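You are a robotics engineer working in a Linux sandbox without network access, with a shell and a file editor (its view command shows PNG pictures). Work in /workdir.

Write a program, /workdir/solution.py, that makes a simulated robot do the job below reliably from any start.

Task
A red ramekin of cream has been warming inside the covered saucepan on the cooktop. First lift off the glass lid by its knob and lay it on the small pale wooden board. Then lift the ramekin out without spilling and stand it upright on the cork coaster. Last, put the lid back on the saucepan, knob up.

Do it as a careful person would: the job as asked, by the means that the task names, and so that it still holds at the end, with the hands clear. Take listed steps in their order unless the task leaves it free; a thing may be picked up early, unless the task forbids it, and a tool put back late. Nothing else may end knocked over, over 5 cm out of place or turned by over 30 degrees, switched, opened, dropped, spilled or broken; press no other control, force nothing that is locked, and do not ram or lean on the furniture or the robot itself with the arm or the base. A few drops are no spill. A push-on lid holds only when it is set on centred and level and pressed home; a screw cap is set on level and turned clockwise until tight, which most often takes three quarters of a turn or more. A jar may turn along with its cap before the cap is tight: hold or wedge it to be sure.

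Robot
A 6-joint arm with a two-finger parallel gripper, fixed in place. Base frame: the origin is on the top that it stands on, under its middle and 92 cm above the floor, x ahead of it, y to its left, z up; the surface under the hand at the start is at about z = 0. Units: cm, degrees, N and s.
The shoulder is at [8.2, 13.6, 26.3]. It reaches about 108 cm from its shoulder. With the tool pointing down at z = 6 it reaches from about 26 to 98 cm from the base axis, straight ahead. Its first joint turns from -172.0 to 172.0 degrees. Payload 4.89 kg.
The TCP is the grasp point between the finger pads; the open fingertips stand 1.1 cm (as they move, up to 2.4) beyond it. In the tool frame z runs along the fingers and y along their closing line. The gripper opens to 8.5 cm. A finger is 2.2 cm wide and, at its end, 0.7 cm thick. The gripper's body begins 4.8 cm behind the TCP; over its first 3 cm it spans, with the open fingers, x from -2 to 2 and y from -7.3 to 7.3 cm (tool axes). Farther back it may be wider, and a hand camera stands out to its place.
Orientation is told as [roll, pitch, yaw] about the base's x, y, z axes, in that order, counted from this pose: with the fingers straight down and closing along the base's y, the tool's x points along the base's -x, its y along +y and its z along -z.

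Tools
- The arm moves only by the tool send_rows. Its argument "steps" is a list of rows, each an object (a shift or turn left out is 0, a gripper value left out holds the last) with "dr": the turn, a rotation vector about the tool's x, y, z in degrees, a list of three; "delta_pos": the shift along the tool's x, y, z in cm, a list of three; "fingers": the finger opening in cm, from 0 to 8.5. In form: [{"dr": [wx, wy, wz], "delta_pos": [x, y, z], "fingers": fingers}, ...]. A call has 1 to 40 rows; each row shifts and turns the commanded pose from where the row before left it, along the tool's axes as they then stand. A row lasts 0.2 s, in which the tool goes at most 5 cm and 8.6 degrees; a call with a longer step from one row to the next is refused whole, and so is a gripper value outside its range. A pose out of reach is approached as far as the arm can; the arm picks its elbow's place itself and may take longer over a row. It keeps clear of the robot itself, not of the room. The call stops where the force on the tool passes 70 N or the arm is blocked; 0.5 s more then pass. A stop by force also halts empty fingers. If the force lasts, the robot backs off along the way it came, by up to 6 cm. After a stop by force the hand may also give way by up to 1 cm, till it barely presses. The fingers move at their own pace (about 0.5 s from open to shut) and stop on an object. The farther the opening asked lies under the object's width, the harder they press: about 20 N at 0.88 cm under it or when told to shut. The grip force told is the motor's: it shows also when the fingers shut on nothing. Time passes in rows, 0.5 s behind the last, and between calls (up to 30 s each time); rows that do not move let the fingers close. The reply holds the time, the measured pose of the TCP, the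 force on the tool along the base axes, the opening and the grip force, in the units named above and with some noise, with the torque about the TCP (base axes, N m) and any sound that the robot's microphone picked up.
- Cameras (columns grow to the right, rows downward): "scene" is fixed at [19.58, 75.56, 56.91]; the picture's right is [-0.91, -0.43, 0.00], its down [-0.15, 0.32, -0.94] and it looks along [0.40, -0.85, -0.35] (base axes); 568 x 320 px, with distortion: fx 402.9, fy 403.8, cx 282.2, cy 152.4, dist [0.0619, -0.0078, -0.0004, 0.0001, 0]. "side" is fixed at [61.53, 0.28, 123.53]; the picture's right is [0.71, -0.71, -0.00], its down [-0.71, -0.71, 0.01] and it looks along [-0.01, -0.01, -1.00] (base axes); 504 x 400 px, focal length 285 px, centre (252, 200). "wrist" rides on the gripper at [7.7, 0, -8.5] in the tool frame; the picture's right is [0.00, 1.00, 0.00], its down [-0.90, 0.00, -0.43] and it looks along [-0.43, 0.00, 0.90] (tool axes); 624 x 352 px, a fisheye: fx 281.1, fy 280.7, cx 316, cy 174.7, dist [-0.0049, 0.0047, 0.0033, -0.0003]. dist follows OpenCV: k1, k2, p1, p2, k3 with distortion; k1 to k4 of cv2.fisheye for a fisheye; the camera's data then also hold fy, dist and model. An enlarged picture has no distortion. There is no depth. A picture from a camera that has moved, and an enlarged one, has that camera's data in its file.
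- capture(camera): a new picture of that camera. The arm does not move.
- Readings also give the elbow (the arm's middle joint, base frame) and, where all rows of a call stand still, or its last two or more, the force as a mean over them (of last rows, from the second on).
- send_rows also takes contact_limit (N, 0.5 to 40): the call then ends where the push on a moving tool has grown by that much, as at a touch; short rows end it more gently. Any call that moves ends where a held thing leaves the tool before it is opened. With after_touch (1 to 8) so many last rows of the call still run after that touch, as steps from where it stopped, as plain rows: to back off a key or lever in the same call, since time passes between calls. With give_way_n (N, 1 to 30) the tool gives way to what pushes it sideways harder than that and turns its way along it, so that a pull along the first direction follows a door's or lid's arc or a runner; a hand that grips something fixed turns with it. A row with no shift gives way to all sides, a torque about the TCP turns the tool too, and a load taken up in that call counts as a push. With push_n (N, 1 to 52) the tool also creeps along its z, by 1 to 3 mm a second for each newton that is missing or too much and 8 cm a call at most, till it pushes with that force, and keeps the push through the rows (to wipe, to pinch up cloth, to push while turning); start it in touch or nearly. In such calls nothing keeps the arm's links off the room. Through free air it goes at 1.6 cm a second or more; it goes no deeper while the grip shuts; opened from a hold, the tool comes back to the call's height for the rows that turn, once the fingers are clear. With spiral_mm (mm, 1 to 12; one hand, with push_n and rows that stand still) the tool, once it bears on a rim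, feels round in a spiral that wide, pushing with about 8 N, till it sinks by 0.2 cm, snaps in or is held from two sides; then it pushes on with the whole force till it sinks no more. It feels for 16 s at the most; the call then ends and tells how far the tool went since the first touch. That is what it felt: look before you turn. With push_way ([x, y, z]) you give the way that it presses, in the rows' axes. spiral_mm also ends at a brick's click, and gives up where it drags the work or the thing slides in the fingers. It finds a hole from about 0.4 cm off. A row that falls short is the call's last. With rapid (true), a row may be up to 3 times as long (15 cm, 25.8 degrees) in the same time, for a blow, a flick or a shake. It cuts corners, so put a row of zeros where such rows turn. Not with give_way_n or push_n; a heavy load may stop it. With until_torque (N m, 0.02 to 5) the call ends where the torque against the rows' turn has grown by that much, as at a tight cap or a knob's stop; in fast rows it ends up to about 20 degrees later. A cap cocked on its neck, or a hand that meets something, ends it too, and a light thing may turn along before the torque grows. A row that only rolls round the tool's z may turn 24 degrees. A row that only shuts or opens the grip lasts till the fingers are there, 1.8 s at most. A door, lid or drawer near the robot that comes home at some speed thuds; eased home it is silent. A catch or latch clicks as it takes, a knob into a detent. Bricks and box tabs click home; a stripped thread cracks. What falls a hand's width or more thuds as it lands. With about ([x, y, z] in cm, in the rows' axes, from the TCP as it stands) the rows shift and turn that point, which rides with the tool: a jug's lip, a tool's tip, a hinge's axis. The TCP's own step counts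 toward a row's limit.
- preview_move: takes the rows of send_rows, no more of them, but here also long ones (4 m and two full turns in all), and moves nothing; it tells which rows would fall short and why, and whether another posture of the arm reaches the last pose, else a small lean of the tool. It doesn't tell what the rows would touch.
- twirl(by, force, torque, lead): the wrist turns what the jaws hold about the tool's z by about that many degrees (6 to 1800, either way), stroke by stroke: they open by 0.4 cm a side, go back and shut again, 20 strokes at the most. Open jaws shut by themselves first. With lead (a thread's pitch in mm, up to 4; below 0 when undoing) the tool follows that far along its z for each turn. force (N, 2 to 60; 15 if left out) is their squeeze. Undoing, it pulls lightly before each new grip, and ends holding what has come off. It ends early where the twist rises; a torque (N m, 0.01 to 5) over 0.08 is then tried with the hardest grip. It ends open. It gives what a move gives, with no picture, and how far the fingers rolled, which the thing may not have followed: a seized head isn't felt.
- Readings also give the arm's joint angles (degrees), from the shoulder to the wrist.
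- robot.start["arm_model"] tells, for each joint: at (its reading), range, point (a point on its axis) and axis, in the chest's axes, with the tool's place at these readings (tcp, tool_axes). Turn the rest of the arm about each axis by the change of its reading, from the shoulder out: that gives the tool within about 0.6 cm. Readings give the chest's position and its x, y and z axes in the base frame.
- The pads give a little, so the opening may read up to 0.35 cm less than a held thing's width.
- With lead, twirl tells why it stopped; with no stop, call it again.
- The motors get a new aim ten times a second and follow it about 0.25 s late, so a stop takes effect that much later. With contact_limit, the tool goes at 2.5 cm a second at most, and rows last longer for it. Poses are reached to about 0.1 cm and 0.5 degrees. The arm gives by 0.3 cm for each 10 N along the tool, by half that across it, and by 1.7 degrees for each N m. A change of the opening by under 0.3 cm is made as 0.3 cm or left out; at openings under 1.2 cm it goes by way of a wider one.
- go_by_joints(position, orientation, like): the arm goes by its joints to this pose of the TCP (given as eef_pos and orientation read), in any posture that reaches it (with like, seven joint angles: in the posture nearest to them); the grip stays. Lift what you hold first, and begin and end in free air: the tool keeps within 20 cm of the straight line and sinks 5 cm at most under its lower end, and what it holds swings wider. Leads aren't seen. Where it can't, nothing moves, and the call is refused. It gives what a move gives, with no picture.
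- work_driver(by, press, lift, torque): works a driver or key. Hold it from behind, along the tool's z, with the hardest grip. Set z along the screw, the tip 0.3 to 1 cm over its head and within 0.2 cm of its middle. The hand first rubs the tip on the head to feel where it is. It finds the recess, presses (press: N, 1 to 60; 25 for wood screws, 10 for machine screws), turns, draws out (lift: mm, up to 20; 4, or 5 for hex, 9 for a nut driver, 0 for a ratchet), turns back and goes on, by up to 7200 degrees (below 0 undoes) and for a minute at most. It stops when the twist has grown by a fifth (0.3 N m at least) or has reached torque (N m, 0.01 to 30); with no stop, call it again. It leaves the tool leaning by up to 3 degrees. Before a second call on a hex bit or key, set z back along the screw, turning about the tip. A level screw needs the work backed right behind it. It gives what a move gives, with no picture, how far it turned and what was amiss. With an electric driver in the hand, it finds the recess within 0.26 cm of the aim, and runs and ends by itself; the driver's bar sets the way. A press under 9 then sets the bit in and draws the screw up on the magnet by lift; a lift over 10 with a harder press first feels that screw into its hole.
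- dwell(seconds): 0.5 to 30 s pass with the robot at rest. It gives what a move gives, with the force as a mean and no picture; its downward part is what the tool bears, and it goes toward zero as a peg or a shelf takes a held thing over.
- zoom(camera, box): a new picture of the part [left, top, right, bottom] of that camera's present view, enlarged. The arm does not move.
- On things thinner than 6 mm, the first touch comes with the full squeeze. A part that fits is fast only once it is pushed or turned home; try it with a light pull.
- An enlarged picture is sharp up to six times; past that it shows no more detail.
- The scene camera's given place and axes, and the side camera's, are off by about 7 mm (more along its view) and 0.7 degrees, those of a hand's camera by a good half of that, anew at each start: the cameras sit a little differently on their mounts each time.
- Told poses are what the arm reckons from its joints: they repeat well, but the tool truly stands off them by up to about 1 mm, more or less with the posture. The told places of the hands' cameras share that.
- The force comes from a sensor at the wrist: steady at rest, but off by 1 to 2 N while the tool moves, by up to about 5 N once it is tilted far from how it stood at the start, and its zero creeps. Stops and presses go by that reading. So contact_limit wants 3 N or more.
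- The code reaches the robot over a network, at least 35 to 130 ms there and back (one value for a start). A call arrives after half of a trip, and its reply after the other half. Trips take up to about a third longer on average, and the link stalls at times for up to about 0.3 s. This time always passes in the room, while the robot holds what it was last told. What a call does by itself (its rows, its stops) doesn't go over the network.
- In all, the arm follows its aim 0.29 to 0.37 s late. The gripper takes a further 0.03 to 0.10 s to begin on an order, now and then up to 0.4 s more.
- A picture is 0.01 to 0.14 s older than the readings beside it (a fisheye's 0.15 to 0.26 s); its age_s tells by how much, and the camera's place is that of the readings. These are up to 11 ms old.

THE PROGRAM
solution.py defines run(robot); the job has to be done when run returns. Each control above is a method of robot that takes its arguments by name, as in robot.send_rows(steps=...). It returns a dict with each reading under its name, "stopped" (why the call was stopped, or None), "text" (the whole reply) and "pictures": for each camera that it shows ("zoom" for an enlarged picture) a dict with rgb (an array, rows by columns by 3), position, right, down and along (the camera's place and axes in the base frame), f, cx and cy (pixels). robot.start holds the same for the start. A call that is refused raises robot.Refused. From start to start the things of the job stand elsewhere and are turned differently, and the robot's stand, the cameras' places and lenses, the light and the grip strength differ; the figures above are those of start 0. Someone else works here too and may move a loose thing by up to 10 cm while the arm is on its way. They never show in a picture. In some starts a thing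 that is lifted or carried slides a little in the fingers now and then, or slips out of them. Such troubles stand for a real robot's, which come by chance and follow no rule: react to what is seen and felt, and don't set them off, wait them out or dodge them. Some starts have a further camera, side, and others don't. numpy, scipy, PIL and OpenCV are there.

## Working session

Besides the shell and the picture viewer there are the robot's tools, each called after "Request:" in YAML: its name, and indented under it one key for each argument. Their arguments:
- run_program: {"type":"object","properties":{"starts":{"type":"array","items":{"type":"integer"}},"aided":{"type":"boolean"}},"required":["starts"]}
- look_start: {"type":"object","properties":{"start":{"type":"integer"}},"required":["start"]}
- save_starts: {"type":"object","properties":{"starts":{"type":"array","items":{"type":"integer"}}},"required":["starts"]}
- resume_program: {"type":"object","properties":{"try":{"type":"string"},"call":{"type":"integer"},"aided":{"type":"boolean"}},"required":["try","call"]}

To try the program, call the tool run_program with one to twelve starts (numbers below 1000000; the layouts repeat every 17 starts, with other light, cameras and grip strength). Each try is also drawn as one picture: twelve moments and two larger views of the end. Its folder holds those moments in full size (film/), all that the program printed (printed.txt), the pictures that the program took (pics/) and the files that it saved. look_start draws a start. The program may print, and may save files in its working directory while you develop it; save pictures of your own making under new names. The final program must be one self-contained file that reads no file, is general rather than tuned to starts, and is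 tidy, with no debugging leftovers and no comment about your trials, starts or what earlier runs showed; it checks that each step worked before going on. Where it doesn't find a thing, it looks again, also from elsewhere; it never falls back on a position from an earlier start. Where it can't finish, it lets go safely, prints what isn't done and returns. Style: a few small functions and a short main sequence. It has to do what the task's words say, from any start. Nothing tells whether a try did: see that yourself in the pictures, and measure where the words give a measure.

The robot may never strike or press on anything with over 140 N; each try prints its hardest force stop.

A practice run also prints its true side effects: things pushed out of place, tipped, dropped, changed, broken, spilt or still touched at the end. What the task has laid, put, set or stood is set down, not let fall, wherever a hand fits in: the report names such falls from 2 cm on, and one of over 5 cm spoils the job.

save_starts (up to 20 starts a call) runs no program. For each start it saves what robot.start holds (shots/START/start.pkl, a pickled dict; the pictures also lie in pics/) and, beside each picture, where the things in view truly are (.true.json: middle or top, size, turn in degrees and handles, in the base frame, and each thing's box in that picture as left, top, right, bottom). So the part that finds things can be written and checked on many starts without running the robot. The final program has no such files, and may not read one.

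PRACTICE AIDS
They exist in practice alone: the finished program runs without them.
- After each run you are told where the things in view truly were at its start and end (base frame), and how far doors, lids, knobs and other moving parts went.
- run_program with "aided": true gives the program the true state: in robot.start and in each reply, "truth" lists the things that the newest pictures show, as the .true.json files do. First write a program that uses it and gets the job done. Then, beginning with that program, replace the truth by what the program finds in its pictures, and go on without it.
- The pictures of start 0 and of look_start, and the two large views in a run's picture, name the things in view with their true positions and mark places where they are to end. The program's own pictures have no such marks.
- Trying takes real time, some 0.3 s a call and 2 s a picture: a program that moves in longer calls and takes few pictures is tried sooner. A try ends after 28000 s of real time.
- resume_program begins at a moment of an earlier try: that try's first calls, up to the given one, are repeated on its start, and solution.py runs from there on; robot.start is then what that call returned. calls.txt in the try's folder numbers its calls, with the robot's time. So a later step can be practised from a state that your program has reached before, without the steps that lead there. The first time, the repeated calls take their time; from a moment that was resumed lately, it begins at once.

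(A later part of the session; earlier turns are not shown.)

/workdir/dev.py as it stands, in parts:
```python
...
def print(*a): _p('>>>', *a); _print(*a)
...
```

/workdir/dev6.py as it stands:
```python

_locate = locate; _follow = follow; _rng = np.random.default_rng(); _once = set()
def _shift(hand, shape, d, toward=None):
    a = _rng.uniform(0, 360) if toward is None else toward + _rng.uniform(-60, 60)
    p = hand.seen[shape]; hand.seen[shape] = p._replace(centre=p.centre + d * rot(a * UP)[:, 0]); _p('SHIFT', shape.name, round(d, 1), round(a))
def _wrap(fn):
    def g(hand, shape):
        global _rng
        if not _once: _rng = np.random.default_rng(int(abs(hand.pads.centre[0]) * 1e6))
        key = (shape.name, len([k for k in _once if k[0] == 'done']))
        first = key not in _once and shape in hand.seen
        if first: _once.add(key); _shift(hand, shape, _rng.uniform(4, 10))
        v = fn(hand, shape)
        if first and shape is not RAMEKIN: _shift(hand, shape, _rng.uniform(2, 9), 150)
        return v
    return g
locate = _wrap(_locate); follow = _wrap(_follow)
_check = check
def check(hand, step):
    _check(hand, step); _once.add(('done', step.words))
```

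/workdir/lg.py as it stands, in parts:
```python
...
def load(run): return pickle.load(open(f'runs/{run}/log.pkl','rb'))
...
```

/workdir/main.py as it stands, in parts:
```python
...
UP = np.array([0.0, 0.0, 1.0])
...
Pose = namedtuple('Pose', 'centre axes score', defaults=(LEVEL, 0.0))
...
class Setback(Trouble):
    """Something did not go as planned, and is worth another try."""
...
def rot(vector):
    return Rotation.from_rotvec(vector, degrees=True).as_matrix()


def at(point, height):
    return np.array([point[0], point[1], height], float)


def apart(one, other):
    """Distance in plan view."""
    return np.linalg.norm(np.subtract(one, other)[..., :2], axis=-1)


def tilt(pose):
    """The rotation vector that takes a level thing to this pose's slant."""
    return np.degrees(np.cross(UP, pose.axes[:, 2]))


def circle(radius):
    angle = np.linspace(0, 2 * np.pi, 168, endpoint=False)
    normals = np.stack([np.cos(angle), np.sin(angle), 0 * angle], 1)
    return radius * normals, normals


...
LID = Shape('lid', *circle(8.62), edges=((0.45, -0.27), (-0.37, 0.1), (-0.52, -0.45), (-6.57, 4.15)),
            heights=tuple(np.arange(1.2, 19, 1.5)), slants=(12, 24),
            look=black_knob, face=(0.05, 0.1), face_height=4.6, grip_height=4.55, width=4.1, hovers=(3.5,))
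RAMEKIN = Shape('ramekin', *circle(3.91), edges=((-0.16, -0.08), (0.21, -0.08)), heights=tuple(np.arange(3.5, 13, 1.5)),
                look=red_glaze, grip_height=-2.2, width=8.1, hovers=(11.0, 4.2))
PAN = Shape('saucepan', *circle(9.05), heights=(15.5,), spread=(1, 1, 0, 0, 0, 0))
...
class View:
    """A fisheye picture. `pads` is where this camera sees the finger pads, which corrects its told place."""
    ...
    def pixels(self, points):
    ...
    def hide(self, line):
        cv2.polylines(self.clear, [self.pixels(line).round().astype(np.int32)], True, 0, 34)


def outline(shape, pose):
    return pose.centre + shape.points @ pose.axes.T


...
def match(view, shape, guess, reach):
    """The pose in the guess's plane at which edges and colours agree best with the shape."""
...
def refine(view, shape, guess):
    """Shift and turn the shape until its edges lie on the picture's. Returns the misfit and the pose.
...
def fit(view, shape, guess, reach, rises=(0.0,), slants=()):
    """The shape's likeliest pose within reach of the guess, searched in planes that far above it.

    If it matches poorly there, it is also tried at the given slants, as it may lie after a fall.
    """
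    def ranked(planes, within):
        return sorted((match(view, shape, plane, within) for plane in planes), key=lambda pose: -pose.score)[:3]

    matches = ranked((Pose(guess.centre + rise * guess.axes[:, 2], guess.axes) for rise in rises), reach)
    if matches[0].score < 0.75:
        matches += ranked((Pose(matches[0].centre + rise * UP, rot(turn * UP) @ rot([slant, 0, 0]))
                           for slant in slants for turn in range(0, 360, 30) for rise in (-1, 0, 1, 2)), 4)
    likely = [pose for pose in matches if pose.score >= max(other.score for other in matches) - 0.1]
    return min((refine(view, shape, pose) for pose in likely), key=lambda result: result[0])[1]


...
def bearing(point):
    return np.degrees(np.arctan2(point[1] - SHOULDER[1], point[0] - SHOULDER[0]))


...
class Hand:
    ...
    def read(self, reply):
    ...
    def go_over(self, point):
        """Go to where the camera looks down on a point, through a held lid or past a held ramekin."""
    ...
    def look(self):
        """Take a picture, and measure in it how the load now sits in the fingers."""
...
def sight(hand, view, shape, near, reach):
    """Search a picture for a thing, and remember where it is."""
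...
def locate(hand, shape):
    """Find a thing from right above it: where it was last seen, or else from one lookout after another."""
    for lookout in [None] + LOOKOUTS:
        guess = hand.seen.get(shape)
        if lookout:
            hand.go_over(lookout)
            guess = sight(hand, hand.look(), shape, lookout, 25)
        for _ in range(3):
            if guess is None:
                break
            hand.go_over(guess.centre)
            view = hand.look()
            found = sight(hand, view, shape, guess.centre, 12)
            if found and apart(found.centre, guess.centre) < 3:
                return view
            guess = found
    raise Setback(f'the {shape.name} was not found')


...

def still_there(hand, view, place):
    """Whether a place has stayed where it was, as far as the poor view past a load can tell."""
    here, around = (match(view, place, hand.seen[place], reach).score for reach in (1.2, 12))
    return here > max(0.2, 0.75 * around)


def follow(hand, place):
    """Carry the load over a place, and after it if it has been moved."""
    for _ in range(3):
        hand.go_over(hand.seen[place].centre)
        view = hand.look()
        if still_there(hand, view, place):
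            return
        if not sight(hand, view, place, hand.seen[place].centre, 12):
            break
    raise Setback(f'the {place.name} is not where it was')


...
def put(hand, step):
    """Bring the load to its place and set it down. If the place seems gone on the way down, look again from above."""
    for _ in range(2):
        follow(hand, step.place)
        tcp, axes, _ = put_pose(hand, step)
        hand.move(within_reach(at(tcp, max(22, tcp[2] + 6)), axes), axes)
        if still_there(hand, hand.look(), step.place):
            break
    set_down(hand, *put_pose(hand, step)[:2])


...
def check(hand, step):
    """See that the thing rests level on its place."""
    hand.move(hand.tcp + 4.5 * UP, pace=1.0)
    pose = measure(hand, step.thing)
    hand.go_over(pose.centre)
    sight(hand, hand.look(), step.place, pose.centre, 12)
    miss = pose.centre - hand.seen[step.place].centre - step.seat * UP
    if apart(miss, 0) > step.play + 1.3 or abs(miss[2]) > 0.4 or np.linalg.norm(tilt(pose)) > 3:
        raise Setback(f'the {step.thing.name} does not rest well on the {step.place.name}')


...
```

View /workdir/runs/026_start6/film.png

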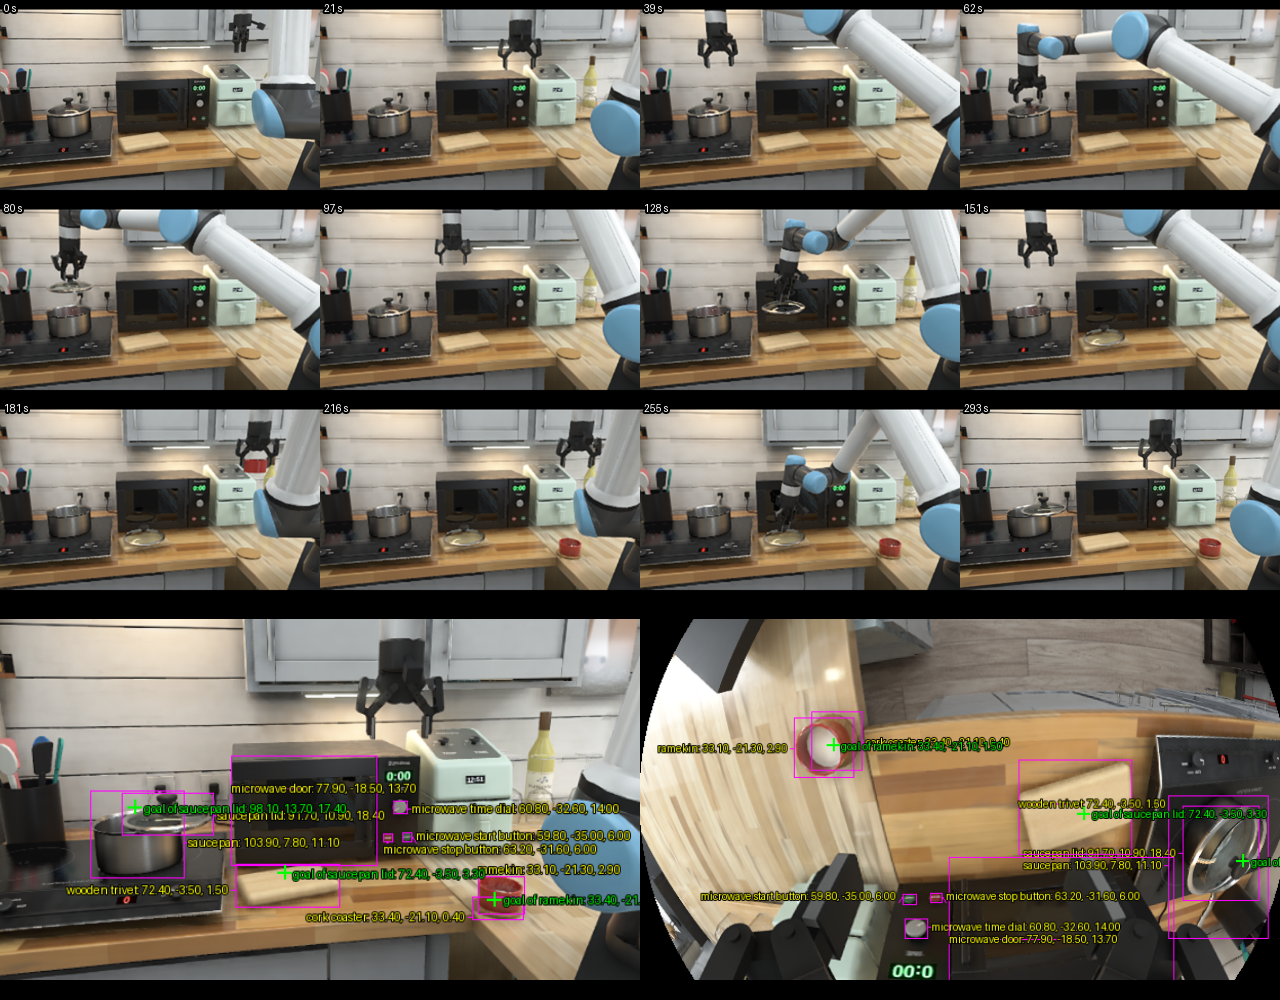

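```bash
cd /workdir && cat > t40.py <<'E'
import pickle,glob,numpy as np,re
from multiprocessing import Pool
from main import *
np.set_printoptions(suppress=True,linewidth=200)
def job(f):
    out=[]
    L=pickle.load(open(f,'rb'))
    if not L or len(L[-1])<7: return out
    l=L[-1]
    if l[0]!='saucepan' or l[5]<8.4: return out
    v=View(l[1],l[2],l[3],Pose(*l[6])); t=l[4]['saucepan lid']; c=np.array(t['centre'])-1.7*UP
    t=l[4]['saucepan']; pan=np.array(t['centre'])+4.4*UP-8.33*rot(t['yaw']*UP)[:,0]
    v.hide(outline(LID,Pose(c)))
    p=fit(v,PAN,Pose(at(c,0)),12,PAN.heights)
    return [(f[5:-8],round(float(apart(c,pan)),1),round(p.score,2),(p.centre-pan).round(1))]
with Pool(2) as P: R=sum(P.map(job,[f for f in sorted(glob.glob('runs/0*/log.pkl')) if 'runs/009'<f]),[])
for r in R: print(*r)
print('pan errors: empty-handed | with load | check-measure of lid | touch')
for f in sorted(glob.glob('runs/0*/dbg.txt')):
    if not 'runs/009'<f<'runs/025': continue
    L=open(f).read().split('\n'); e=[];w=[];m=[];tz=[]
    for i,l in enumerate(L):
        k=re.match(r'  fit  saucepan reach 12 z \d+ score ([\d.]+).*ERR \[([^\]]*)\]',l)
        if k:
            x=tuple(np.array(k[2].split(),float)[:2].tolist())
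            if L[i-1].startswith('  fit held'): w.append(x)
            elif 'ramekin' in L[i-1]: e.append(x)
        k=re.match(r'  fit  lid reach 2.5 z 2[5-7] score ([\d.]+) \[([^\]]*)\] tilt \[([^\]]*)\].*ERR \[([^\]]*)\]',l)
        if k and L[i-2].startswith('grip 8.5'):
            m.append((k[2].split()[2],k[3].split(),k[4].split()))
    print(f[5:-8],e[-1:],w[-1:],m)
E
python t40.py
```

```text
009_start17 0.1 0.3 [-4.3 -3.1  0. ]
009_start22 0.1 0.33 [-4.5 -2.6  0. ]
009_start23 0.1 0.33 [-8.6 -1.3  0. ]
009_start24 0.1 0.32 [-5.2 -3.9  0. ]
009_start27 0.2 0.34 [-6.8 -4.1  0. ]
009_start29 0.1 0.31 [-5.3 -3.8  0. ]
009_start33 0.1 0.31 [-5.4 -3.8  0. ]
009_start45 0.1 0.32 [-4.9 -3.6  0. ]
011_start10 0.1 0.34 [-6.7 -3.9  0. ]
011_start17 0.1 0.3 [  0.4 -10.9   0. ]
011_start23 0.2 0.33 [-9.7 -0.2  0. ]
011_start28 0.1 0.33 [-5.4 -4.   0. ]
013_start17 0.0 0.31 [-3.8 -2.9  0. ]
013_start45 0.1 0.31 [-3.9 -2.7  0. ]
021_start27 0.1 0.35 [-6.8 -4.1  0. ]
021_start5 0.1 0.35 [-4.  -1.9  0. ]
025_start31 0.1 0.33 [-5.3 -4.   0. ]
025_start6 0.1 0.39 [-9.2  0.7  0. ]
026_start18 0.1 0.33 [-4.2 -2.7  0. ]
026_start22 0.1 0.34 [-4.  -2.8  0. ]
026_start28 0.2 0.35 [-5.5 -4.1  0. ]
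026_start6 6.9 0.56 [-0.  -0.3  0. ]
pan errors: empty-handed | with load | check-measure of lid | touch
009_start17 [(0.03, -0.11)] [(0.06, -0.14)] [('16.07', ['-0.5', '-1.3'], ['0.01', '-0.06', '-0.03'])]
009_start22 [(-0.04, -0.02)] [(-0.08, -0.04)] [('16.07', ['0.2', '-0.3'], ['-0.1', '0.02', '0.07'])]
009_start23 [(0.12, -0.09)] [(0.16, -0.09)] [('16.04', ['-0.2', '-1.3'], ['-0.03', '-0.', '0.04'])]
009_start24 [(-0.04, -0.08)] [(-0.02, -0.12)] [('16.02', ['0.1', '-0.6'], ['0.02', '-0.01', '0.02'])]
009_start27 [(-0.07, -0.25)] [(-0.06, -0.2)] [('16.', ['-0.4', '-0.3'], ['-0.06', '-0.02', '-0.1'])]
009_start29 [(-0.15, 0.04)] [(-0.15, -0.01)] [('16.04', ['0.4', '0.'], ['-0.13', '0.03', '-0.06'])]
009_start33 [(-0.12, -0.06)] [(-0.04, -0.07)] [('15.96', ['0.2', '-0.6'], ['-0.06', '-0.05', '-0.04'])]
009_start45 [(0.19, 0.12)] [(0.2, 0.11)] [('15.98', ['0.5', '-1.5'], ['0.15', '0.06', '-0.12'])]
010_start0 [(-0.08, -0.01)] [] []
010_start6 [(-0.19, -0.16)] [] []
011_start10 [(-0.02, -0.06)] [(0.04, -0.07)] [('16.03', ['-0.7', '-0.'], ['0.02', '0.', '-0.07'])]
011_start17 [(0.05, -0.14)] [(0.05, -0.15)] [('16.04', ['-0.2', '-0.9'], ['-0.05', '-0.05', '0.04'])]
011_start23 [(0.12, -0.06)] [(0.16, -0.08)] [('16.06', ['-0.2', '-1.5'], ['-0.06', '-0.06', '0.06'])]
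011_start28 [(-0.14, -0.12)] [(-0.11, -0.19)] [('16.03', ['0.1', '0.1'], ['-0.13', '-0.04', '-0.07'])]
012_start17 [] [] []
013_start17 [(0.08, -0.14)] [(0.08, -0.12)] [('16.03', ['-0.2', '-0.7'], ['-0.04', '-0.09', '0.03'])]
013_start27 [(-0.11, -0.25)] [] []
013_start45 [(0.16, 0.13)] [(0.17, 0.13)] [('15.96', ['0.3', '-1.3'], ['0.15', '0.02', '-0.14'])]
014_start27 [] [] []
015_start27 [] [] []
016_start17 [] [] []
017_start17 [] [] []
018_start17 [] [] []
019_start17 [] [] []
020_start17 [] [] []
021_start27 [(-0.06, -0.26)] [(-0.05, -0.25)] [('15.95', ['-0.2', '-0.6'], ['-0.14', '-0.08', '-0.05'])]
021_start5 [(0.06, -0.06)] [(0.07, -0.08)] [('16.07', ['-0.', '-0.6'], ['-0.03', '-0.06', '0.07'])]
022_start27 [] [(-0.46, -0.09)] [('15.96', ['-0.1', '-0.'], ['0.04', '0.01', '-0.04'])]
023_start27 [] [(-0.44, -0.12)] [('15.98', ['0.1', '0.6'], ['0.02', '-0.05', '-0.12'])]
024_start27 [] [(-0.26, -0.15)] [('15.9', ['-0.3', '0.2'], ['0.06', '-0.06', '-0.1'])]
```

```bash
cd /workdir && cat > t41.py <<'E'
import pickle,numpy as np
from main import *
np.set_printoptions(suppress=True,linewidth=200)
L=pickle.load(open('runs/026_start6/log.pkl','rb'))
l=L[-2]; v=View(l[1],l[2],l[3],Pose(*l[6])); t=l[4]['saucepan lid']; print(t)
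c=np.array(t['centre'])-1.7*UP
for dz in (-0.6,-0.3,0,0.3):
    m=match(v,LID,Pose(c+dz*UP),2.5); r=refine(v,LID,m); print(dz,round(m.score,2),round(r[0],3),r[1].centre.round(2),tilt(r[1]).round(1))
im=cv2.resize(l[1]['rgb'],None,fx=2,fy=2,interpolation=cv2.INTER_CUBIC)
for o,u in LID.edges:
    for p in v.pixels(c+LID.points+o*LID.normals+u*UP)[::3]: cv2.circle(im,tuple((p*2+0.5).round().astype(int)),1,(0,255,0),-1)
cv2.imwrite('m1.png',im[...,::-1])
E
python t41.py
```

```text
{'name': 'saucepan lid', 'centre': [91.7, 10.9, 18.4], 'size': [18.0, 18.0, 5.8], 'yaw': -66.0, 'tilt': 0, 'foot_top_z': [15.5, 21.4], 'handles': [[91.7, 10.9, 20.8]]}
-0.6 0.8 -0.61 [91.61 10.82 16.61] [-0.1  0.2  0. ]
-0.3 0.73 -0.614 [91.62 10.82 16.62] [-0.1  0.3  0. ]
0 0.66 -0.615 [91.61 10.82 16.61] [-0.1  0.3  0. ]
0.3 0.58 -0.611 [91.61 10.82 16.62] [-0.1  0.3  0. ]
```

View /workdir/m1.png

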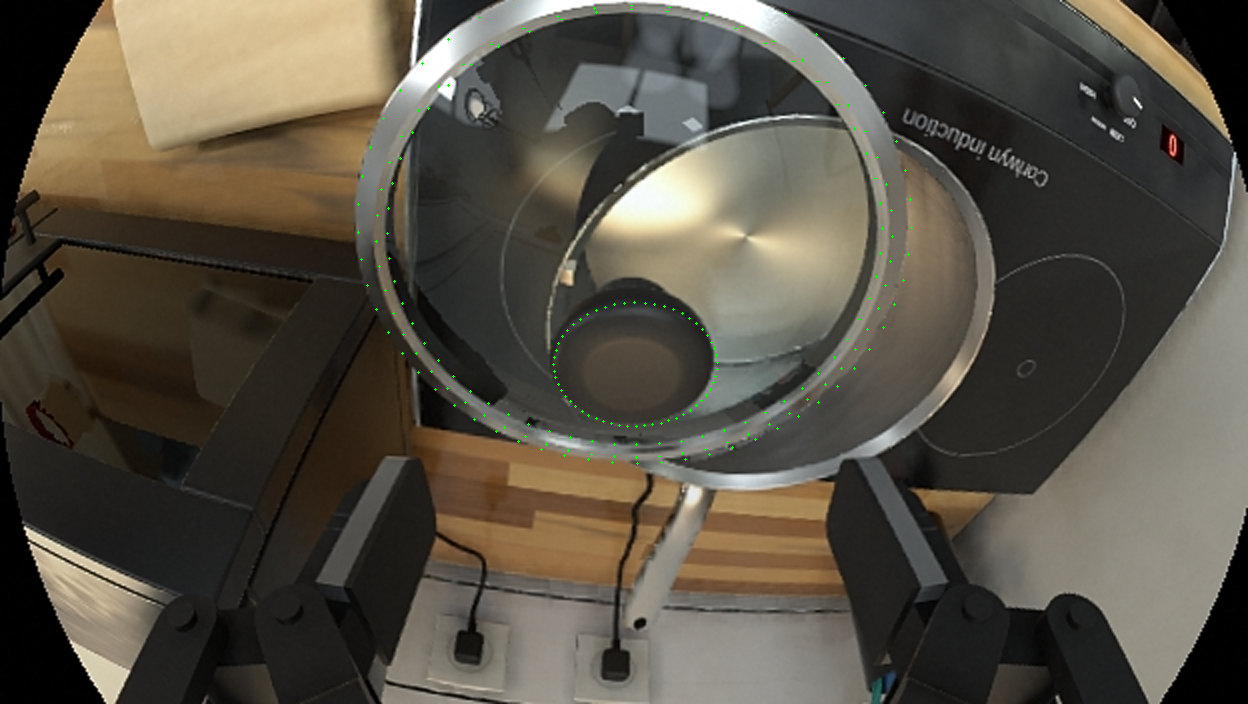

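```bash
cd /workdir && cat > t42.py <<'E'
import pickle,glob,numpy as np
from multiprocessing import Pool
from main import *
np.set_printoptions(suppress=True,linewidth=200)
N={'lid':('saucepan lid',-1.7,LID),'ramekin':('ramekin',2.1,RAMEKIN)}
def job(f):
    out=[]; rng=np.random.default_rng(1)
    for i,l in enumerate(pickle.load(open(f,'rb'))):
        if len(l)<7 or l[0] not in N or l[5]<8.4 or l[2][2]>30: continue
        n,dz,sh=N[l[0]]; t=l[4].get(n)
        if not t or t['tilt']>1: continue
        v=View(l[1],l[2],l[3],Pose(*l[6])); c=np.array(t['centre'])+dz*UP
        if apart(c,l[2])>2: continue
        for k in range(3):
            g=Pose(c+rng.normal(0,.25,3),rot(np.r_[rng.normal(0,1.5,2),0]))
            ms=[match(v,sh,Pose(g.centre+r*g.axes[:,2],g.axes),2.5) for r in (-.6,0,.6)]
            rs=[refine(v,sh,m) for m in ms]; b=max(m.score for m in ms)
            row=[]
            for mg in (.1,.2,1):
                p=min((r for r,m in zip(rs,ms) if m.score>=b-mg),key=lambda r:r[0])[1]
                row.append([*(p.centre-c),np.linalg.norm(tilt(p)),p.score])
            out.append((l[0],f[5:-8],i,row))
    return out
with Pool(2) as P: R=sum(P.map(job,[f for f in sorted(glob.glob('runs/0*/log.pkl')) if 'runs/009'<f]),[])
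for n in N:
    A=np.array([r[3] for r in R if r[0]==n]); print(n,len(A))
    for j in range(3):
        print('  ',j,'z mean/sd',A[:,j,2].mean().round(3),A[:,j,2].std().round(3),'|z|>.3',(abs(A[:,j,2])>.3).sum(),'max xy',np.linalg.norm(A[:,j,:2],axis=1).max().round(2),'tilt>2.5',(A[:,j,3]>2.5).sum(),'max tilt',A[:,j,3].max().round(1),'min score',A[:,j,4].min().round(2))
E
time python t42.py
```

```text
lid 312
   0 z mean/sd -0.029 0.077 |z|>.3 5 max xy 0.23 tilt>2.5 3 max tilt 4.6 min score 0.67
   1 z mean/sd -0.023 0.063 |z|>.3 1 max xy 0.21 tilt>2.5 1 max tilt 3.5 min score 0.61
   2 z mean/sd -0.023 0.063 |z|>.3 1 max xy 0.21 tilt>2.5 1 max tilt 3.5 min score 0.6
ramekin 225
   0 z mean/sd 0.015 0.053 |z|>.3 0 max xy 0.18 tilt>2.5 1 max tilt 3.7 min score 0.68
   1 z mean/sd 0.013 0.05 |z|>.3 0 max xy 0.18 tilt>2.5 0 max tilt 2.3 min score 0.68
   2 z mean/sd 0.013 0.05 |z|>.3 0 max xy 0.18 tilt>2.5 0 max tilt 2.3 min score 0.68
real	1m20.414s
user	2m27.875s
sys	0m8.812s
```

```bash
cd /workdir && cp main.py main_v5.py && python - <<'E'
s=open('main.py').read()
def rep(a,b):
    global s
    assert s.count(a)==1,a
    s=s.replace(a,b)
rep("for other in matches) - 0.1]","for other in matches) - 0.2]")
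rep('''def still_there(hand, view, place):
    """Whether a place has stayed where it was, as far as the poor view past a load can tell."""
    here, around = (match(view, place, hand.seen[place], reach).score for reach in (1.2, 12))
    return here > max(0.2, 0.75 * around)
''','''def still_there(hand, view, place, share):
    """Whether, in the poor view past a load, a place matches where it was by this share of the best match around."""
    here, around = (match(view, place, hand.seen[place], reach).score for reach in (1.2, 12))
    return here > max(0.2, share * around)
''')
rep('''        hand.go_over(hand.seen[place].centre)
        view = hand.look()
        if still_there(hand, view, place):
            return
        if not sight(hand, view, place, hand.seen[place].centre, 12):
            break
    raise Setback(f'the {place.name} is not where it was')
''','''        near = hand.seen[place].centre
        hand.go_over(near)
        view = hand.look()
        if not (sight(hand, view, place, near, 12) or still_there(hand, view, place, 0.75)):
            break
        if apart(hand.seen[place].centre, near) < 3:
            return
    raise Setback(f'the {place.name} is not where it was')
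''')
rep("if still_there(hand, hand.look(), step.place):","if still_there(hand, hand.look(), step.place, 0.95):")
rep('''    sight(hand, hand.look(), step.place, pose.centre, 12)
''','''    view = hand.look()
    view.hide(outline(step.thing, pose))
    sight(hand, view, step.place, pose.centre, 12)
''')
open('main.py','w').write(s)
E
cat > t43.py <<'E'
import pickle,glob,numpy as np
from multiprocessing import Pool
import main as A, main_v5 as B
np.set_printoptions(suppress=True,linewidth=200)
N={'lid':('saucepan lid',-1.7,'LID'),'ramekin':('ramekin',2.1,'RAMEKIN')}
def job(f):
    out=[]
    for i,l in enumerate(pickle.load(open(f,'rb'))):
        if len(l)<7 or l[0] not in N or l[5]<8.4 or l[2][2]<30: continue
        n,dz,sh=N[l[0]]; t=l[4].get(n)
        if not t: continue
        c=np.array(t['centre'])+dz*A.UP; row=[]
        near=l[2]+3.5*A.rot(A.bearing(l[2])*A.UP)[:,0]
        for M in (B,A):
            v=M.View(l[1],l[2],l[3],M.Pose(*l[6])); s=getattr(M,sh)
            p=M.fit(v,s,M.Pose(M.at(near,0)),12,s.heights,s.slants); row.append((round(p.score,2),(p.centre-c).round(1),M.tilt(p)[:2].round()))
        if abs(row[0][0]-row[1][0])>0.005: out.append((f[5:-8],i,l[0],t['tilt'],row))
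    return out
with Pool(2) as P: R=sum(P.map(job,[f for f in sorted(glob.glob('runs/0*/log.pkl')) if 'runs/011'<f]),[])
for r in R:
    if r[4][0][0]>0.45: print(*r)
E
time python t43.py
```

```text
025_start18 6 lid 0 [(np.float64(0.73), array([-1.8, -0.3,  1.4]), array([-0., -0.])), (np.float32(0.67), array([-2. , -0.3,  1.6]), array([-0.,  0.]))]
025_start18 8 lid 0 [(np.float32(0.91), array([-0.1,  0.1, -0.3]), array([ 0., -0.])), (np.float32(0.81), array([-0.2,  0.1, -0.2]), array([ 0., -0.]))]
025_start18 9 lid 0 [(np.float32(0.95), array([-0.1,  0. , -0.3]), array([ 0., -0.])), (np.float32(0.84), array([-0.2, -0. , -0.2]), array([ 0., -0.]))]
026_start18 11 lid 0 [(np.float32(0.93), array([-0.1, -0. , -0.3]), array([ 0., -0.])), (np.float32(0.83), array([-0.1, -0. , -0.2]), array([ 0., -0.]))]
real	3m13.974s
user	5m36.248s
sys	0m7.903s
```

```bash
cd /workdir && cat main.py dev.py dev6.py > solution.py; python -c "import solution"; rm -f dbg.txt
```

```text
(no output)
```

Request:
run_program:
  starts: [6,27,19]
  aided: true

```text
start 6: the program ran to its end; ended at 308 s after 162 calls; force stops 0; side effects: none; picture: runs/027_start6/film.png
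truly, at the start (base frame, cm): saucepan lid middle [98.1, 13.7, 17.7], turned -45.0 degrees; wooden trivet middle [72.4, -3.5, 1.5], turned -122.0 degrees; ramekin middle [98.0, 13.7, 8.8], turned -45.0 degrees; cork coaster middle [33.4, -21.1, 0.4], turned 123.0 degrees; saucepan middle [103.9, 7.8, 11.1], turned -45.0 degrees; air fryer temperature dial middle [58.7, -52.5, 27.9], turned to 0.0 degrees (shut 0.0, open 180.0); air fryer time dial middle [52.6, -58.6, 27.9], turned to 0.0 degrees (shut 0.0, open 180.0); air fryer middle [56.6, -56.5, 14.9], turned -135.0 degrees; microwave time dial middle [60.8, -32.6, 14.0], turned to 0.0 degrees (shut 0.0, open 240.0); air fryer basket middle [51.9, -51.8, 6.7], slid to 0.0 (shut 0.0, open 19.0); microwave start button middle [59.8, -35.0, 6.0], slid to -0.0 (shut 0.0, open 0.3); cereal bowl middle [82.2, -51.2, 45.8], turned -124.0 degrees; microwave stop button middle [63.2, -31.6, 6.0], slid to -0.0 (shut 0.0, open 0.3); wine glass middle [45.6, -70.3, 13.1], turned -45.0 degrees; wine glass middle [38.6, -74.6, 13.1], turned -45.0 degrees; microwave middle [85.5, -33.1, 13.0], turned -135.0 degrees
truly, at the end (base frame, cm): saucepan lid middle [98.0, 13.6, 17.7], turned -44.0 degrees; wooden trivet middle [72.4, -3.5, 1.5], turned -122.0 degrees; ramekin middle [33.1, -21.3, 2.9], turned -111.0 degrees; cork coaster middle [33.4, -21.1, 0.4], turned 123.0 degrees; saucepan middle [103.9, 7.8, 11.1], turned -45.0 degrees; microwave time dial middle [60.8, -32.6, 14.0], turned to 0.0 degrees (shut 0.0, open 240.0); microwave door middle [77.9, -18.5, 13.7], turned to 0.0 degrees (shut 0.0, open 95.0); microwave stop button middle [63.2, -31.6, 6.0], slid to -0.0 (shut 0.0, open 0.3); microwave start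 button middle [59.8, -35.0, 6.0], slid to -0.0 (shut 0.0, open 0.3)
truly, parts that move: air fryer temperature dial turns from 0 (shut) to 180 (open) degrees: 0 at the start, 0 to 0 on the way, 0 at the end; air fryer time dial turns from 0 (shut) to 180 (open) degrees: 0 at the start, 0 to 0 on the way, 0 at the end; microwave time dial turns from 0 (shut) to 240 (open) degrees: 0 at the start, 0 to 0 on the way, 0 at the end; air fryer basket slides from 0 (shut) to 190 (open) mm: 0 at the start, 0 to 0 on the way, 0 at the end; microwave start button slides from 0 (shut) to 3 (open) mm: -0 at the start, -0 to -0 on the way, -0 at the end; microwave stop button slides from 0 (shut) to 3 (open) mm: -0 at the start, -0 to -0 on the way, -0 at the end; microwave door turns from 0 (shut) to 95 (open) degrees: 0 at the start, 0 to 0 on the way, 0 at the end; right cooktop dial turns from 0 (shut) to 150 (open) degrees: 0 at the start, 0 to 0 on the way, 0 at the end
Setback: the lid is not where it was.
Setback: the board is not where it was.
Done: lay the lid on the board.
Done: stand the ramekin on the coaster.
Setback: the lid is not where it was.
Done: put the lid back on the saucepan.

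start 27: the program ran to its end; ended at 376 s after 207 calls; force stops 0; side effects: none; picture: runs/027_start27/film.png
truly, at the start (base frame, cm): saucepan lid middle [98.1, 13.7, 17.7], turned -45.0 degrees; wooden trivet middle [65.0, -4.2, 1.5], turned 149.0 degrees; ramekin middle [98.1, 13.7, 8.8], turned -45.0 degrees; cork coaster middle [47.2, -12.7, 0.4], turned -168.0 degrees; saucepan middle [103.9, 7.8, 11.1], turned -45.0 degrees
truly, at the end (base frame, cm): saucepan lid middle [98.0, 13.5, 17.8], turned -39.0 degrees; wooden trivet middle [65.0, -4.1, 1.5], turned 149.0 degrees; ramekin middle [46.8, -12.6, 2.9], turned -93.0 degrees; cork coaster middle [47.2, -12.7, 0.4], turned -168.0 degrees; saucepan middle [103.9, 7.8, 11.1], turned -45.0 degrees; microwave time dial middle [60.8, -32.6, 14.0], turned to 0.0 degrees (shut 0.0, open 240.0); microwave door middle [77.9, -18.5, 13.7], turned to 0.0 degrees (shut 0.0, open 95.0); microwave stop button middle [63.2, -31.6, 6.0], slid to -0.0 (shut 0.0, open 0.3); microwave start button middle [59.8, -35.0, 6.0], slid to -0.0 (shut 0.0, open 0.3)
truly, parts that move: microwave time dial turns from 0 (shut) to 240 (open) degrees: 0 at the start, 0 to 0 on the way, 0 at the end; microwave door turns from 0 (shut) to 95 (open) degrees: 0 at the start, 0 to 0 on the way, 0 at the end; microwave stop button slides from 0 (shut) to 3 (open) mm: -0 at the start, -0 to -0 on the way, -0 at the end; microwave start button slides from 0 (shut) to 3 (open) mm: -0 at the start, -0 to -0 on the way, -0 at the end; air fryer temperature dial turns from 0 (shut) to 180 (open) degrees: 0 at the start, 0 to 0 on the way, 0 at the end; right cooktop dial turns from 0 (shut) to 150 (open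) degrees: 0 at the start, 0 to 0 on the way, 0 at the end; left cooktop dial turns from 0 (shut) to 150 (open) degrees: 0 at the start, 0 to 0 on the way, 0 at the end; air fryer basket slides from 0 (shut) to 190 (open) mm: 0 at the start, 0 to 0 on the way, 0 at the end
Setback: the lid is not where it was.
Done: lay the lid on the board.
Setback: the coaster is not where it was.
Done: stand the ramekin on the coaster.
Setback: the lid is not where it was.
Setback: the lid slipped out of the fingers.
Setback: the lid slipped out of the fingers.
Setback: the lid does not rest well on the saucepan.
Done: put the lid back on the saucepan.

start 19: the program ran to its end; ended at 355 s after 187 calls; force stops 0; side effects: none; picture: runs/027_start19/film.png
truly, at the start (base frame, cm): saucepan lid middle [91.0, 20.8, 17.7], turned -45.0 degrees; wooden trivet middle [61.2, 0.0, 1.5], turned 142.0 degrees; ramekin middle [91.0, 20.8, 8.8], turned -45.0 degrees; cork coaster middle [36.2, -21.2, 0.4], turned 71.0 degrees; saucepan middle [96.9, 14.9, 11.1], turned -45.0 degrees; air fryer temperature dial middle [51.6, -45.5, 27.9], turned to 0.0 degrees (shut 0.0, open 180.0); microwave time dial middle [53.7, -25.6, 14.0], turned to 0.0 degrees (shut 0.0, open 240.0); air fryer time dial middle [45.5, -51.6, 27.9], turned to 0.0 degrees (shut 0.0, open 180.0); air fryer middle [49.5, -49.5, 14.9], turned -135.0 degrees; microwave start button middle [52.7, -27.9, 6.0], slid to -0.0 (shut 0.0, open 0.3); microwave stop button middle [56.1, -24.5, 6.0], slid to -0.0 (shut 0.0, open 0.3); microwave door middle [70.9, -11.4, 13.7], turned to 0.0 degrees (shut 0.0, open 95.0); microwave middle [78.4, -26.1, 13.0], turned -135.0 degrees; air fryer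 basket middle [44.8, -44.7, 6.7], slid to 0.0 (shut 0.0, open 19.0); plate cabinet door middle [73.8, -27.7, 77.4], turned to 0.0 degrees (shut 0.0, open 95.0)
truly, at the end (base frame, cm): saucepan lid middle [91.0, 20.9, 17.7], turned -46.0 degrees; wooden trivet middle [61.2, 0.0, 1.5], turned 142.0 degrees; ramekin middle [36.2, -21.3, 2.9], turned -93.0 degrees; cork coaster middle [36.2, -21.2, 0.4], turned 71.0 degrees; saucepan middle [96.9, 14.9, 11.1], turned -45.0 degrees; microwave time dial middle [53.7, -25.6, 14.0], turned to 0.0 degrees (shut 0.0, open 240.0); microwave door middle [70.9, -11.4, 13.7], turned to 0.0 degrees (shut 0.0, open 95.0); microwave stop button middle [56.1, -24.5, 6.0], slid to -0.0 (shut 0.0, open 0.3); microwave start button middle [52.7, -27.9, 6.0], slid to -0.0 (shut 0.0, open 0.3); air fryer temperature dial middle [51.6, -45.5, 27.9], turned to 0.0 degrees (shut 0.0, open 180.0); microwave middle [78.4, -26.1, 13.0], turned -135.0 degrees; air fryer time dial middle [45.5, -51.6, 27.9], turned to 0.0 degrees (shut 0.0, open 180.0)
truly, parts that move: air fryer temperature dial turns from 0 (shut) to 180 (open) degrees: 0 at the start, 0 to 0 on the way, 0 at the end; microwave time dial turns from 0 (shut) to 240 (open) degrees: 0 at the start, 0 to 0 on the way, 0 at the end; air fryer time dial turns from 0 (shut) to 180 (open) degrees: 0 at the start, 0 to 0 on the way, 0 at the end; microwave start button slides from 0 (shut) to 3 (open) mm: -0 at the start, -0 to -0 on the way, -0 at the end; microwave stop button slides from 0 (shut) to 3 (open) mm: -0 at the start, -0 to -0 on the way, -0 at the end; microwave door turns from 0 (shut) to 95 (open) degrees: 0 at the start, 0 to 0 on the way, 0 at the end; air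 fryer basket slides from 0 (shut) to 190 (open) mm: 0 at the start, 0 to 0 on the way, 0 at the end; plate cabinet door turns from 0 (shut) to 95 (open) degrees: 0 at the start, 0 to 0 on the way, 0 at the end
Setback: the lid is not where it was.
Setback: the board is not where it was.
Done: lay the lid on the board.
Done: stand the ramekin on the coaster.
Setback: the lid is not where it was.
Setback: the saucepan is not where it was.
Done: put the lid back on the saucepan.
```

```bash
cd /workdir && n=$(grep -n 'Done: stand' runs/027_start27/dbg.txt | cut -d: -f1) && tail -n +$n runs/027_start27/dbg.txt | cut -c1-175 | sed -n '14,125p'
```

```text
grip 8.5 8.51 0.1 [0.2, -0.6, -1.2]
mv t242 [54.4 -0.5 35. ] ori [-0.1, 0.1, -0.9] err [-0.02  0.02 -0.02] F [1.1, 0.2, 0.3] T  w 8.51 elb 106.0  
  fit  lid reach 12 z 35 score 0.85 [64.45 -4.69  3.95] tilt [-0.2 -0.2]  ERR [-0.15 -0.29 -0.25] 0 0.6s
mv t245 [61.  -4.4 35. ] ori [0.0, -0.1, -4.5] err [ 0.01 -0.03 -0.01] F [0.3, 0.0, 0.1] T  w 8.51 elb 96.4  
  fit  lid reach 12 z 35 score 0.89 [64.39 -4.63  4.06] tilt [-0.   0.2]  ERR [-0.21 -0.23 -0.14] 0 0.6s
mv t249 [64.4 -4.6 12.1] ori [0.0, -12.9, -4.4] err [-0.02  0.07  0.07] F [0.4, 0.2, 0.3] T  w 8.51 elb 117.7  
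  fit  lid reach 2.5 z 12 score 0.84 [64.55 -4.45  4.19] tilt [-0.1  0.4]  ERR [-0.05 -0.05 -0.01] 0 0.4s
mv t251 [64.6 -4.4 12.2] ori [0.0, -12.9, -4.4] err [ 0.03 -0.01 -0.02] F [0.5, -0.1, 0.2] T  w 8.51 elb 117.3  
mv t254 [64.6 -4.4  8.7] ori [0.0, -12.9, -4.4] err [-0.03  0.02  0.04] F [0.2, 0.9, 1.0] T [-0.11, 0.07, -0.01] w 8.51 elb 118.2  
grip 0 4.09 28.6 [-0.3, 0.5, 0.0]
mv t258 [64.5 -4.4 12.8] ori [0.0, -12.9, -4.4] err [ 0.02 -0.02  0.01] F [0.4, 0.0, -3.7] T  w 4.09 elb 117.3  
  fit held lid reach 1.5 z 13 score 0.52 [64.55 -4.47  8.32] tilt [-0.2 -0.4] intool [ 1.   -0.02  4.36] ERR [-0.05 -0.07  0.12] 0 0.5s
SHIFT saucepan 4.0 343
mv t260 [64.6 -4.4 16.8] ori [0.0, -13.0, -4.4] err [ 0.    0.03 -0.83] F [0.6, 0.8, 0.1] T  w 0.0 elb 116.3 stopped in row 5: the held thing left the tool; the commande 
>>> Setback: the lid slipped out of the fingers.
mv t262 [64.6 -4.4 20. ] ori [0.0, -13.0, -4.4] err [-0.04 -0.04  0.01] F [1.0, 0.3, -0.4] T  w 0.0 elb 114.3  
mv t265 [64.5 -4.5 35. ] ori [0.0, -13.0, -4.4] err [0.01 0.02 0.01] F [0.7, 0.1, 0.0] T  w 0.0 elb 101.9  
grip 8.5 8.51 0.1 [0.6, -0.1, 0.1]
mv t268 [61.1 -4.2 35. ] ori [0.0, -0.3, -4.5] err [ 0.07 -0.01  0.01] F [0.3, 0.2, -0.1] T  w 8.51 elb 96.4  
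  fit  lid reach 12 z 35 score 0.89 [64.2  -4.36  3.98] tilt [ 0.2 -0. ]  ERR [-0.2  -0.16 -0.22] 0 0.8s
mv t272 [64.2 -4.4 12. ] ori [0.0, -14.7, -4.1] err [-0.13 -0.05 -0.03] F [0.6, -0.1, 0.3] T  w 8.51 elb 119.6  
  fit  lid reach 2.5 z 12 score 0.81 [64.36 -4.25  4.2 ] tilt [-0.1  0.3]  ERR [-0.04 -0.05  0.  ] 0 0.3s
mv t274 [64.4 -4.2 12.3] ori [0.0, -14.7, -4.1] err [-0.01  0.05  0.02] F [0.8, 0.2, 0.1] T  w 8.51 elb 119.1  
mv t277 [64.4 -4.2  8.8] ori [-0.3, -15.1, -4.0] err [ 0.01  0.02 -0.  ] F [0.5, 0.7, 0.3] T [-0.07, 0.1, -0.03] w 8.51 elb 120.0  
grip 0 4.09 28.3 [-0.4, 0.1, 0.4]
mv t281 [64.4 -4.2 12.8] ori [-0.2, -15.2, -4.0] err [0.05 0.   0.01] F [0.0, 0.4, 0.2] T  w 0.0 elb 119.1 stopped in row 7: the held thing left the tool; the commande 
>>> Setback: the lid slipped out of the fingers.
mv t283 [64.4 -4.2 16.8] ori [-0.2, -15.2, -4.0] err [-0.06 -0.03 -0.01] F [0.6, 0.7, 0.0] T  w 0.0 elb 117.7  
mv t286 [64.4 -4.2 35. ] ori [-0.2, -15.1, -4.0] err [ 0.01  0.05 -0.04] F [1.0, -0.1, 0.2] T  w 0.0 elb 104.0  
grip 8.5 8.51 0.1 [0.7, 0.2, 0.3]
mv t289 [61. -4. 35.] ori [0.1, -0.1, -4.1] err [ 0.03 -0.03 -0.03] F [0.4, 0.5, -0.4] T  w 8.51 elb 96.5  
  fit  lid reach 12 z 35 score 0.89 [64.25 -3.97  4.02] tilt [0.1 0. ]  ERR [-0.25 -0.17 -0.18] 0 0.9s
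mv t293 [64.2 -4.  12.1] ori [0.0, -14.8, -4.1] err [-0.03 -0.01  0.04] F [0.6, 0.8, 0.2] T  w 8.51 elb 119.5  
  fit  lid reach 2.5 z 12 score 0.79 [64.44 -3.81  4.2 ] tilt [-0.   0.4]  ERR [-0.06 -0.01 -0.  ] 0 0.4s
mv t295 [64.5 -3.8 12.2] ori [-0.3, -15.2, -3.5] err [ 0.01 -0.01  0.  ] F [0.8, -0.4, 0.0] T  w 8.51 elb 119.3  
mv t298 [64.5 -3.8  8.7] ori [-0.3, -15.2, -3.5] err [-0.01 -0.01  0.02] F [0.6, 0.0, 0.7] T [0.01, 0.1, 0.01] w 8.51 elb 120.0  
grip 0 4.03 28.6 [-0.1, 1.4, 1.4]
mv t302 [64.5 -3.8 12.8] ori [-0.3, -15.2, -3.5] err [ 0.03 -0.01 -0.05] F [0.5, 0.7, -3.2] T  w 4.03 elb 119.2  
  fit held lid reach 1.5 z 13 score 0.46 [64.56 -3.79  8.25] tilt [-0.4  1. ] intool [1.11 0.04 4.35] ERR [0.06 0.01 0.05] 0 0.6s
mv t305 [64.5 -3.8 16.7] ori [-0.3, -15.2, -3.5] err [-0.02  0.02 -0.06] F [1.0, 0.5, -3.4] T  w 4.03 elb 117.8  
mv t308 [64.5 -3.8 35. ] ori [-0.3, -15.2, -3.5] err [ 0.01 -0.05  0.02] F [0.1, 0.6, -3.2] T  w 4.03 elb 104.0  
mv t312 [96.4 11.6 35. ] ori [0.3, -16.0, 7.3] err [ 0.02  0.02 -0.02] F [1.3, 0.5, -2.4] T  w 4.03 elb 27.2  
  fit held lid reach 1.5 z 35 score 0.52 [96.5  11.64 30.43] tilt [ 0.3 -1.3] intool [1.21 0.01 4.38] ERR [0.   0.04 0.03] 1 0.5s
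  fit  saucepan reach 12 z 35 score 0.60 [97.7  13.56 15.5 ] tilt [0. 0.]  ERR [-0.31 -0.13  0.  ] 0 0.1s
mv t314 [94.2 13.1 35. ] ori [0.0, -14.8, 8.5] err [-0.01  0.01  0.05] F [0.7, 0.9, -2.4] T  w 4.03 elb 34.1  
  fit held lid reach 1.5 z 35 score 0.48 [94.15 13.03 30.5 ] tilt [-0.1  0.4] intool [ 1.24 -0.02  4.38] ERR [-0.05 -0.07 -0.  ] 0 0.5s
  fit  saucepan reach 12 z 35 score 0.84 [97.9  13.47 15.5 ] tilt [0. 0.]  ERR [-0.11 -0.22  0.  ] 0 0.1s
mv t317 [98.  13.5 26.6] ori [0.4, -15.0, 8.4] err [ 0.02 -0.01 -0.01] F [0.1, 0.3, -3.4] T  w 4.03 elb 30.3  
  fit held lid reach 1.5 z 27 score 0.50 [97.91 13.52 21.99] tilt [0.3 0.1] intool [1.23 0.02 4.38] ERR [-0.09  0.02 -0.01] 1 0.5s
  mid saucepan 1.2 0.49 [-0.4  0.   0. ]
  mid saucepan 12 0.49 [-0.4  0.   0. ]
mv t319 [98.  13.5 23. ] ori [0.0, -15.3, 8.0] err [-0.02  0.05  0.  ] F [0.2, 0.2, -2.5] T  w 4.03 elb 35.5  
mv t322 [98.  13.5 19. ] ori [-0.2, -15.4, 8.1] err [ 0.03 -0.02  2.63] F [1.0, 0.1, -1.5] T [-0.1, 0.04, 0.05] w 4.03 elb 36.7 stopped in row 9: the force on the tool changed
   !! saucepan lid [97.9, 13.5, 18.1] -> [98.0, 13.6, 17.8] -39.0 0
grip 8.5 8.51 0.1 [0.8, 0.3, 0.7]
mv t325 [97.9 13.5 26.2] ori [-0.2, -15.4, 8.1] err [0.02 0.   0.  ] F [0.2, 0.8, 0.6] T  w 8.51 elb 31.9  
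  fit  lid reach 2.5 z 26 score 0.61 [96.98 13.51 16.94] tilt [-2.1  1. ]  ERR [-1.02 -0.09  0.84] 0 1.9s
mv t329 [97.5 13.4 30.2] ori [-0.2, -15.4, 8.1] err [ 0.04 -0.01 -0.02] F [0.9, 0.4, 0.0] T  w 8.51 elb 27.8  
mv t331 [95.9 13.2 35. ] ori [-0.2, -15.4, 8.1] err [-0.01 -0.05  0.05] F [1.1, 0.5, -0.2] T  w 8.51 elb 27.5  
mv t333 [89.2 12.3 35. ] ori [0.0, 0.2, 8.6] err [-0.03  0.02  0.06] F [-0.1, 0.3, -0.5] T  w 8.51 elb 22.4  
  fit  saucepan reach 12 z 35 score 0.33 [91.18  9.68 15.5 ] tilt [0. 0.]  ERR [-6.83 -4.01  0.  ] 0 0.1s
>>> Setback: the lid does not rest well on the saucepan.
grip 8.5 8.51 0.1 [0.3, 0.1, -0.8]
mv t335 [89.2 12.3 35. ] ori [0.0, 0.2, 8.6] err [ 0.03 -0.04 -0.06] F [-0.3, 0.1, -0.7] T  w 8.51 elb 22.2  
  fit  lid reach 12 z 35 score 0.85 [97.93 13.42 15.91] tilt [-0.1 -0.8]  ERR [-0.07 -0.18 -0.19] 0 0.9s
mv t339 [97.9 13.4 24. ] ori [0.1, -13.1, 8.2] err [0.01 0.02 0.1 ] F [1.0, 0.3, 0.1] T  w 8.51 elb 30.0  
  fit  lid reach 2.5 z 24 score 0.75 [97.9  13.56 16.06] tilt [-0.5  0.5]  ERR [-0.1  -0.04 -0.04] 0 0.2s
mv t340 [97.9 13.6 24.1] ori [0.1, -13.2, 8.2] err [ 0.06 -0.03 -0.02] F [0.4, 0.5, 0.2] T  w 8.51 elb 29.3  
mv t343 [97.9 13.6 20.6] ori [0.1, -13.2, 8.2] err [-0.02  0.03 -0.  ] F [0.4, 0.2, -0.2] T [0.0, 0.05, 0.02] w 8.51 elb 33.6  
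grip 0 4.03 28.7 [0.6, 0.0, 0.3]
mv t347 [97.9 13.6 24.6] ori [0.1, -13.2, 8.2] err [ 0.    0.02 -0.03] F [0.6, 0.7, -3.2] T  w 4.03 elb 29.0  
  fit held lid reach 1.5 z 25 score 0.52 [97.91 13.61 20.07] tilt [-0.3  0.2] intool [ 1.04 -0.04  4.42] ERR [-0.09 -0.09 -0.03] 0 0.3s
mv t349 [97.  13.5 28.6] ori [0.1, -13.2, 8.2] err [-0.   -0.02 -0.02] F [0.3, 0.4, -3.0] T  w 4.03 elb 27.7  
mv t351 [94.9 13.2 35. ] ori [0.1, -13.2, 8.2] err [ 0.03 -0.03  0.01] F [0.4, -0.6, -3.0] T  w 4.03 elb 27.0  
mv t352 [94.4 13.  35. ] ori [0.5, -13.5, 8.1] err [ 0.02  0.05 -0.01] F [0.7, 0.0, -3.5] T  w 4.03 elb 30.3  
  fit held lid reach 1.5 z 35 score 0.57 [94.48 13.03 30.44] tilt [ 0.  -0.1] intool [ 1.04 -0.02  4.43] ERR [-0.02  0.03  0.04] 0 0.4s
  fit  saucepan reach 12 z 35 score 0.83 [97.93 13.48 15.5 ] tilt [0. 0.]  ERR [-0.08 -0.21  0.  ] 0 0.1s
mv t355 [97.7 13.4 26.6] ori [0.5, -13.5, 8.1] err [-0.07  0.    0.01] F [0.4, -0.3, -3.0] T  w 4.03 elb 28.4  
  fit held lid reach 1.5 z 27 score 0.54 [97.68 13.44 22.01] tilt [ 0.  -0.1] intool [ 1.03 -0.03  4.43] ERR [-0.02 -0.06  0.01] 0 0.6s
  mid saucepan 1.2 0.54 [-0.2  0.   0. ]
  mid saucepan 12 0.54 [-0.2  0.   0. ]
mv t357 [97.9 13.5 23.1] ori [0.3, -13.1, 8.5] err [ 0.01 -0.1   0.02] F [0.4, 0.0, -2.4] T  w 4.03 elb 31.0  
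mv t360 [97.9 13.5 19.1] ori [0.3, -13.1, 8.5] err [0.08 0.03 1.66] F [0.5, 0.6, -3.3] T [0.02, -0.05, 0.0] w 4.03 elb 33.2 stopped in row 11: the force on the tool changed by
grip 8.5 8.51 0.1 [0.5, 0.5, 0.2]
mv t364 [98.  13.5 25.3] ori [0.3, -13.2, 8.5] err [ 0.01 -0.02 -0.01] F [0.4, 0.5, -1.0] T  w 8.51 elb 27.8  
  fit  lid reach 2.5 z 25 score 0.71 [97.95 13.48 16.02] tilt [-0.8  0.3]  ERR [-0.05 -0.02 -0.08] 0 0.3s
mv t367 [96.8 13.3 29.3] ori [0.3, -13.2, 8.5] err [-0.04 -0.06  0.07] F [0.6, 0.3, 0.0] T  w 8.51 elb 28.0  
mv t368 [94.9 13.  35. ] ori [0.3, -13.2, 8.5] err [-0.    0.07 -0.02] F [0.8, 0.1, -0.3] T  w 8.51 elb 27.3  
mv t370 [89.2 12.2 35. ] ori [0.1, -0.2, 8.6] err [ 0.01 -0.05  0.01] F [-0.1, 0.1, -0.6] T  w 8.51 elb 23.5  
  fit  saucepan reach 12 z 35 score 0.34 [91.17  9.62 15.5 ] tilt [0. 0.]  ERR [-6.84 -4.07  0.  ] 0 0.1s
>>> Done: put the lid back on the saucepan.
mv t376 [46.6 -7.4 35. ] ori [-0.1, -0.1, -10.2] err [-0.09  0.09  0.11] F [0.5, 0.9, 0.3] T  w 8.51 elb 115.3  
```

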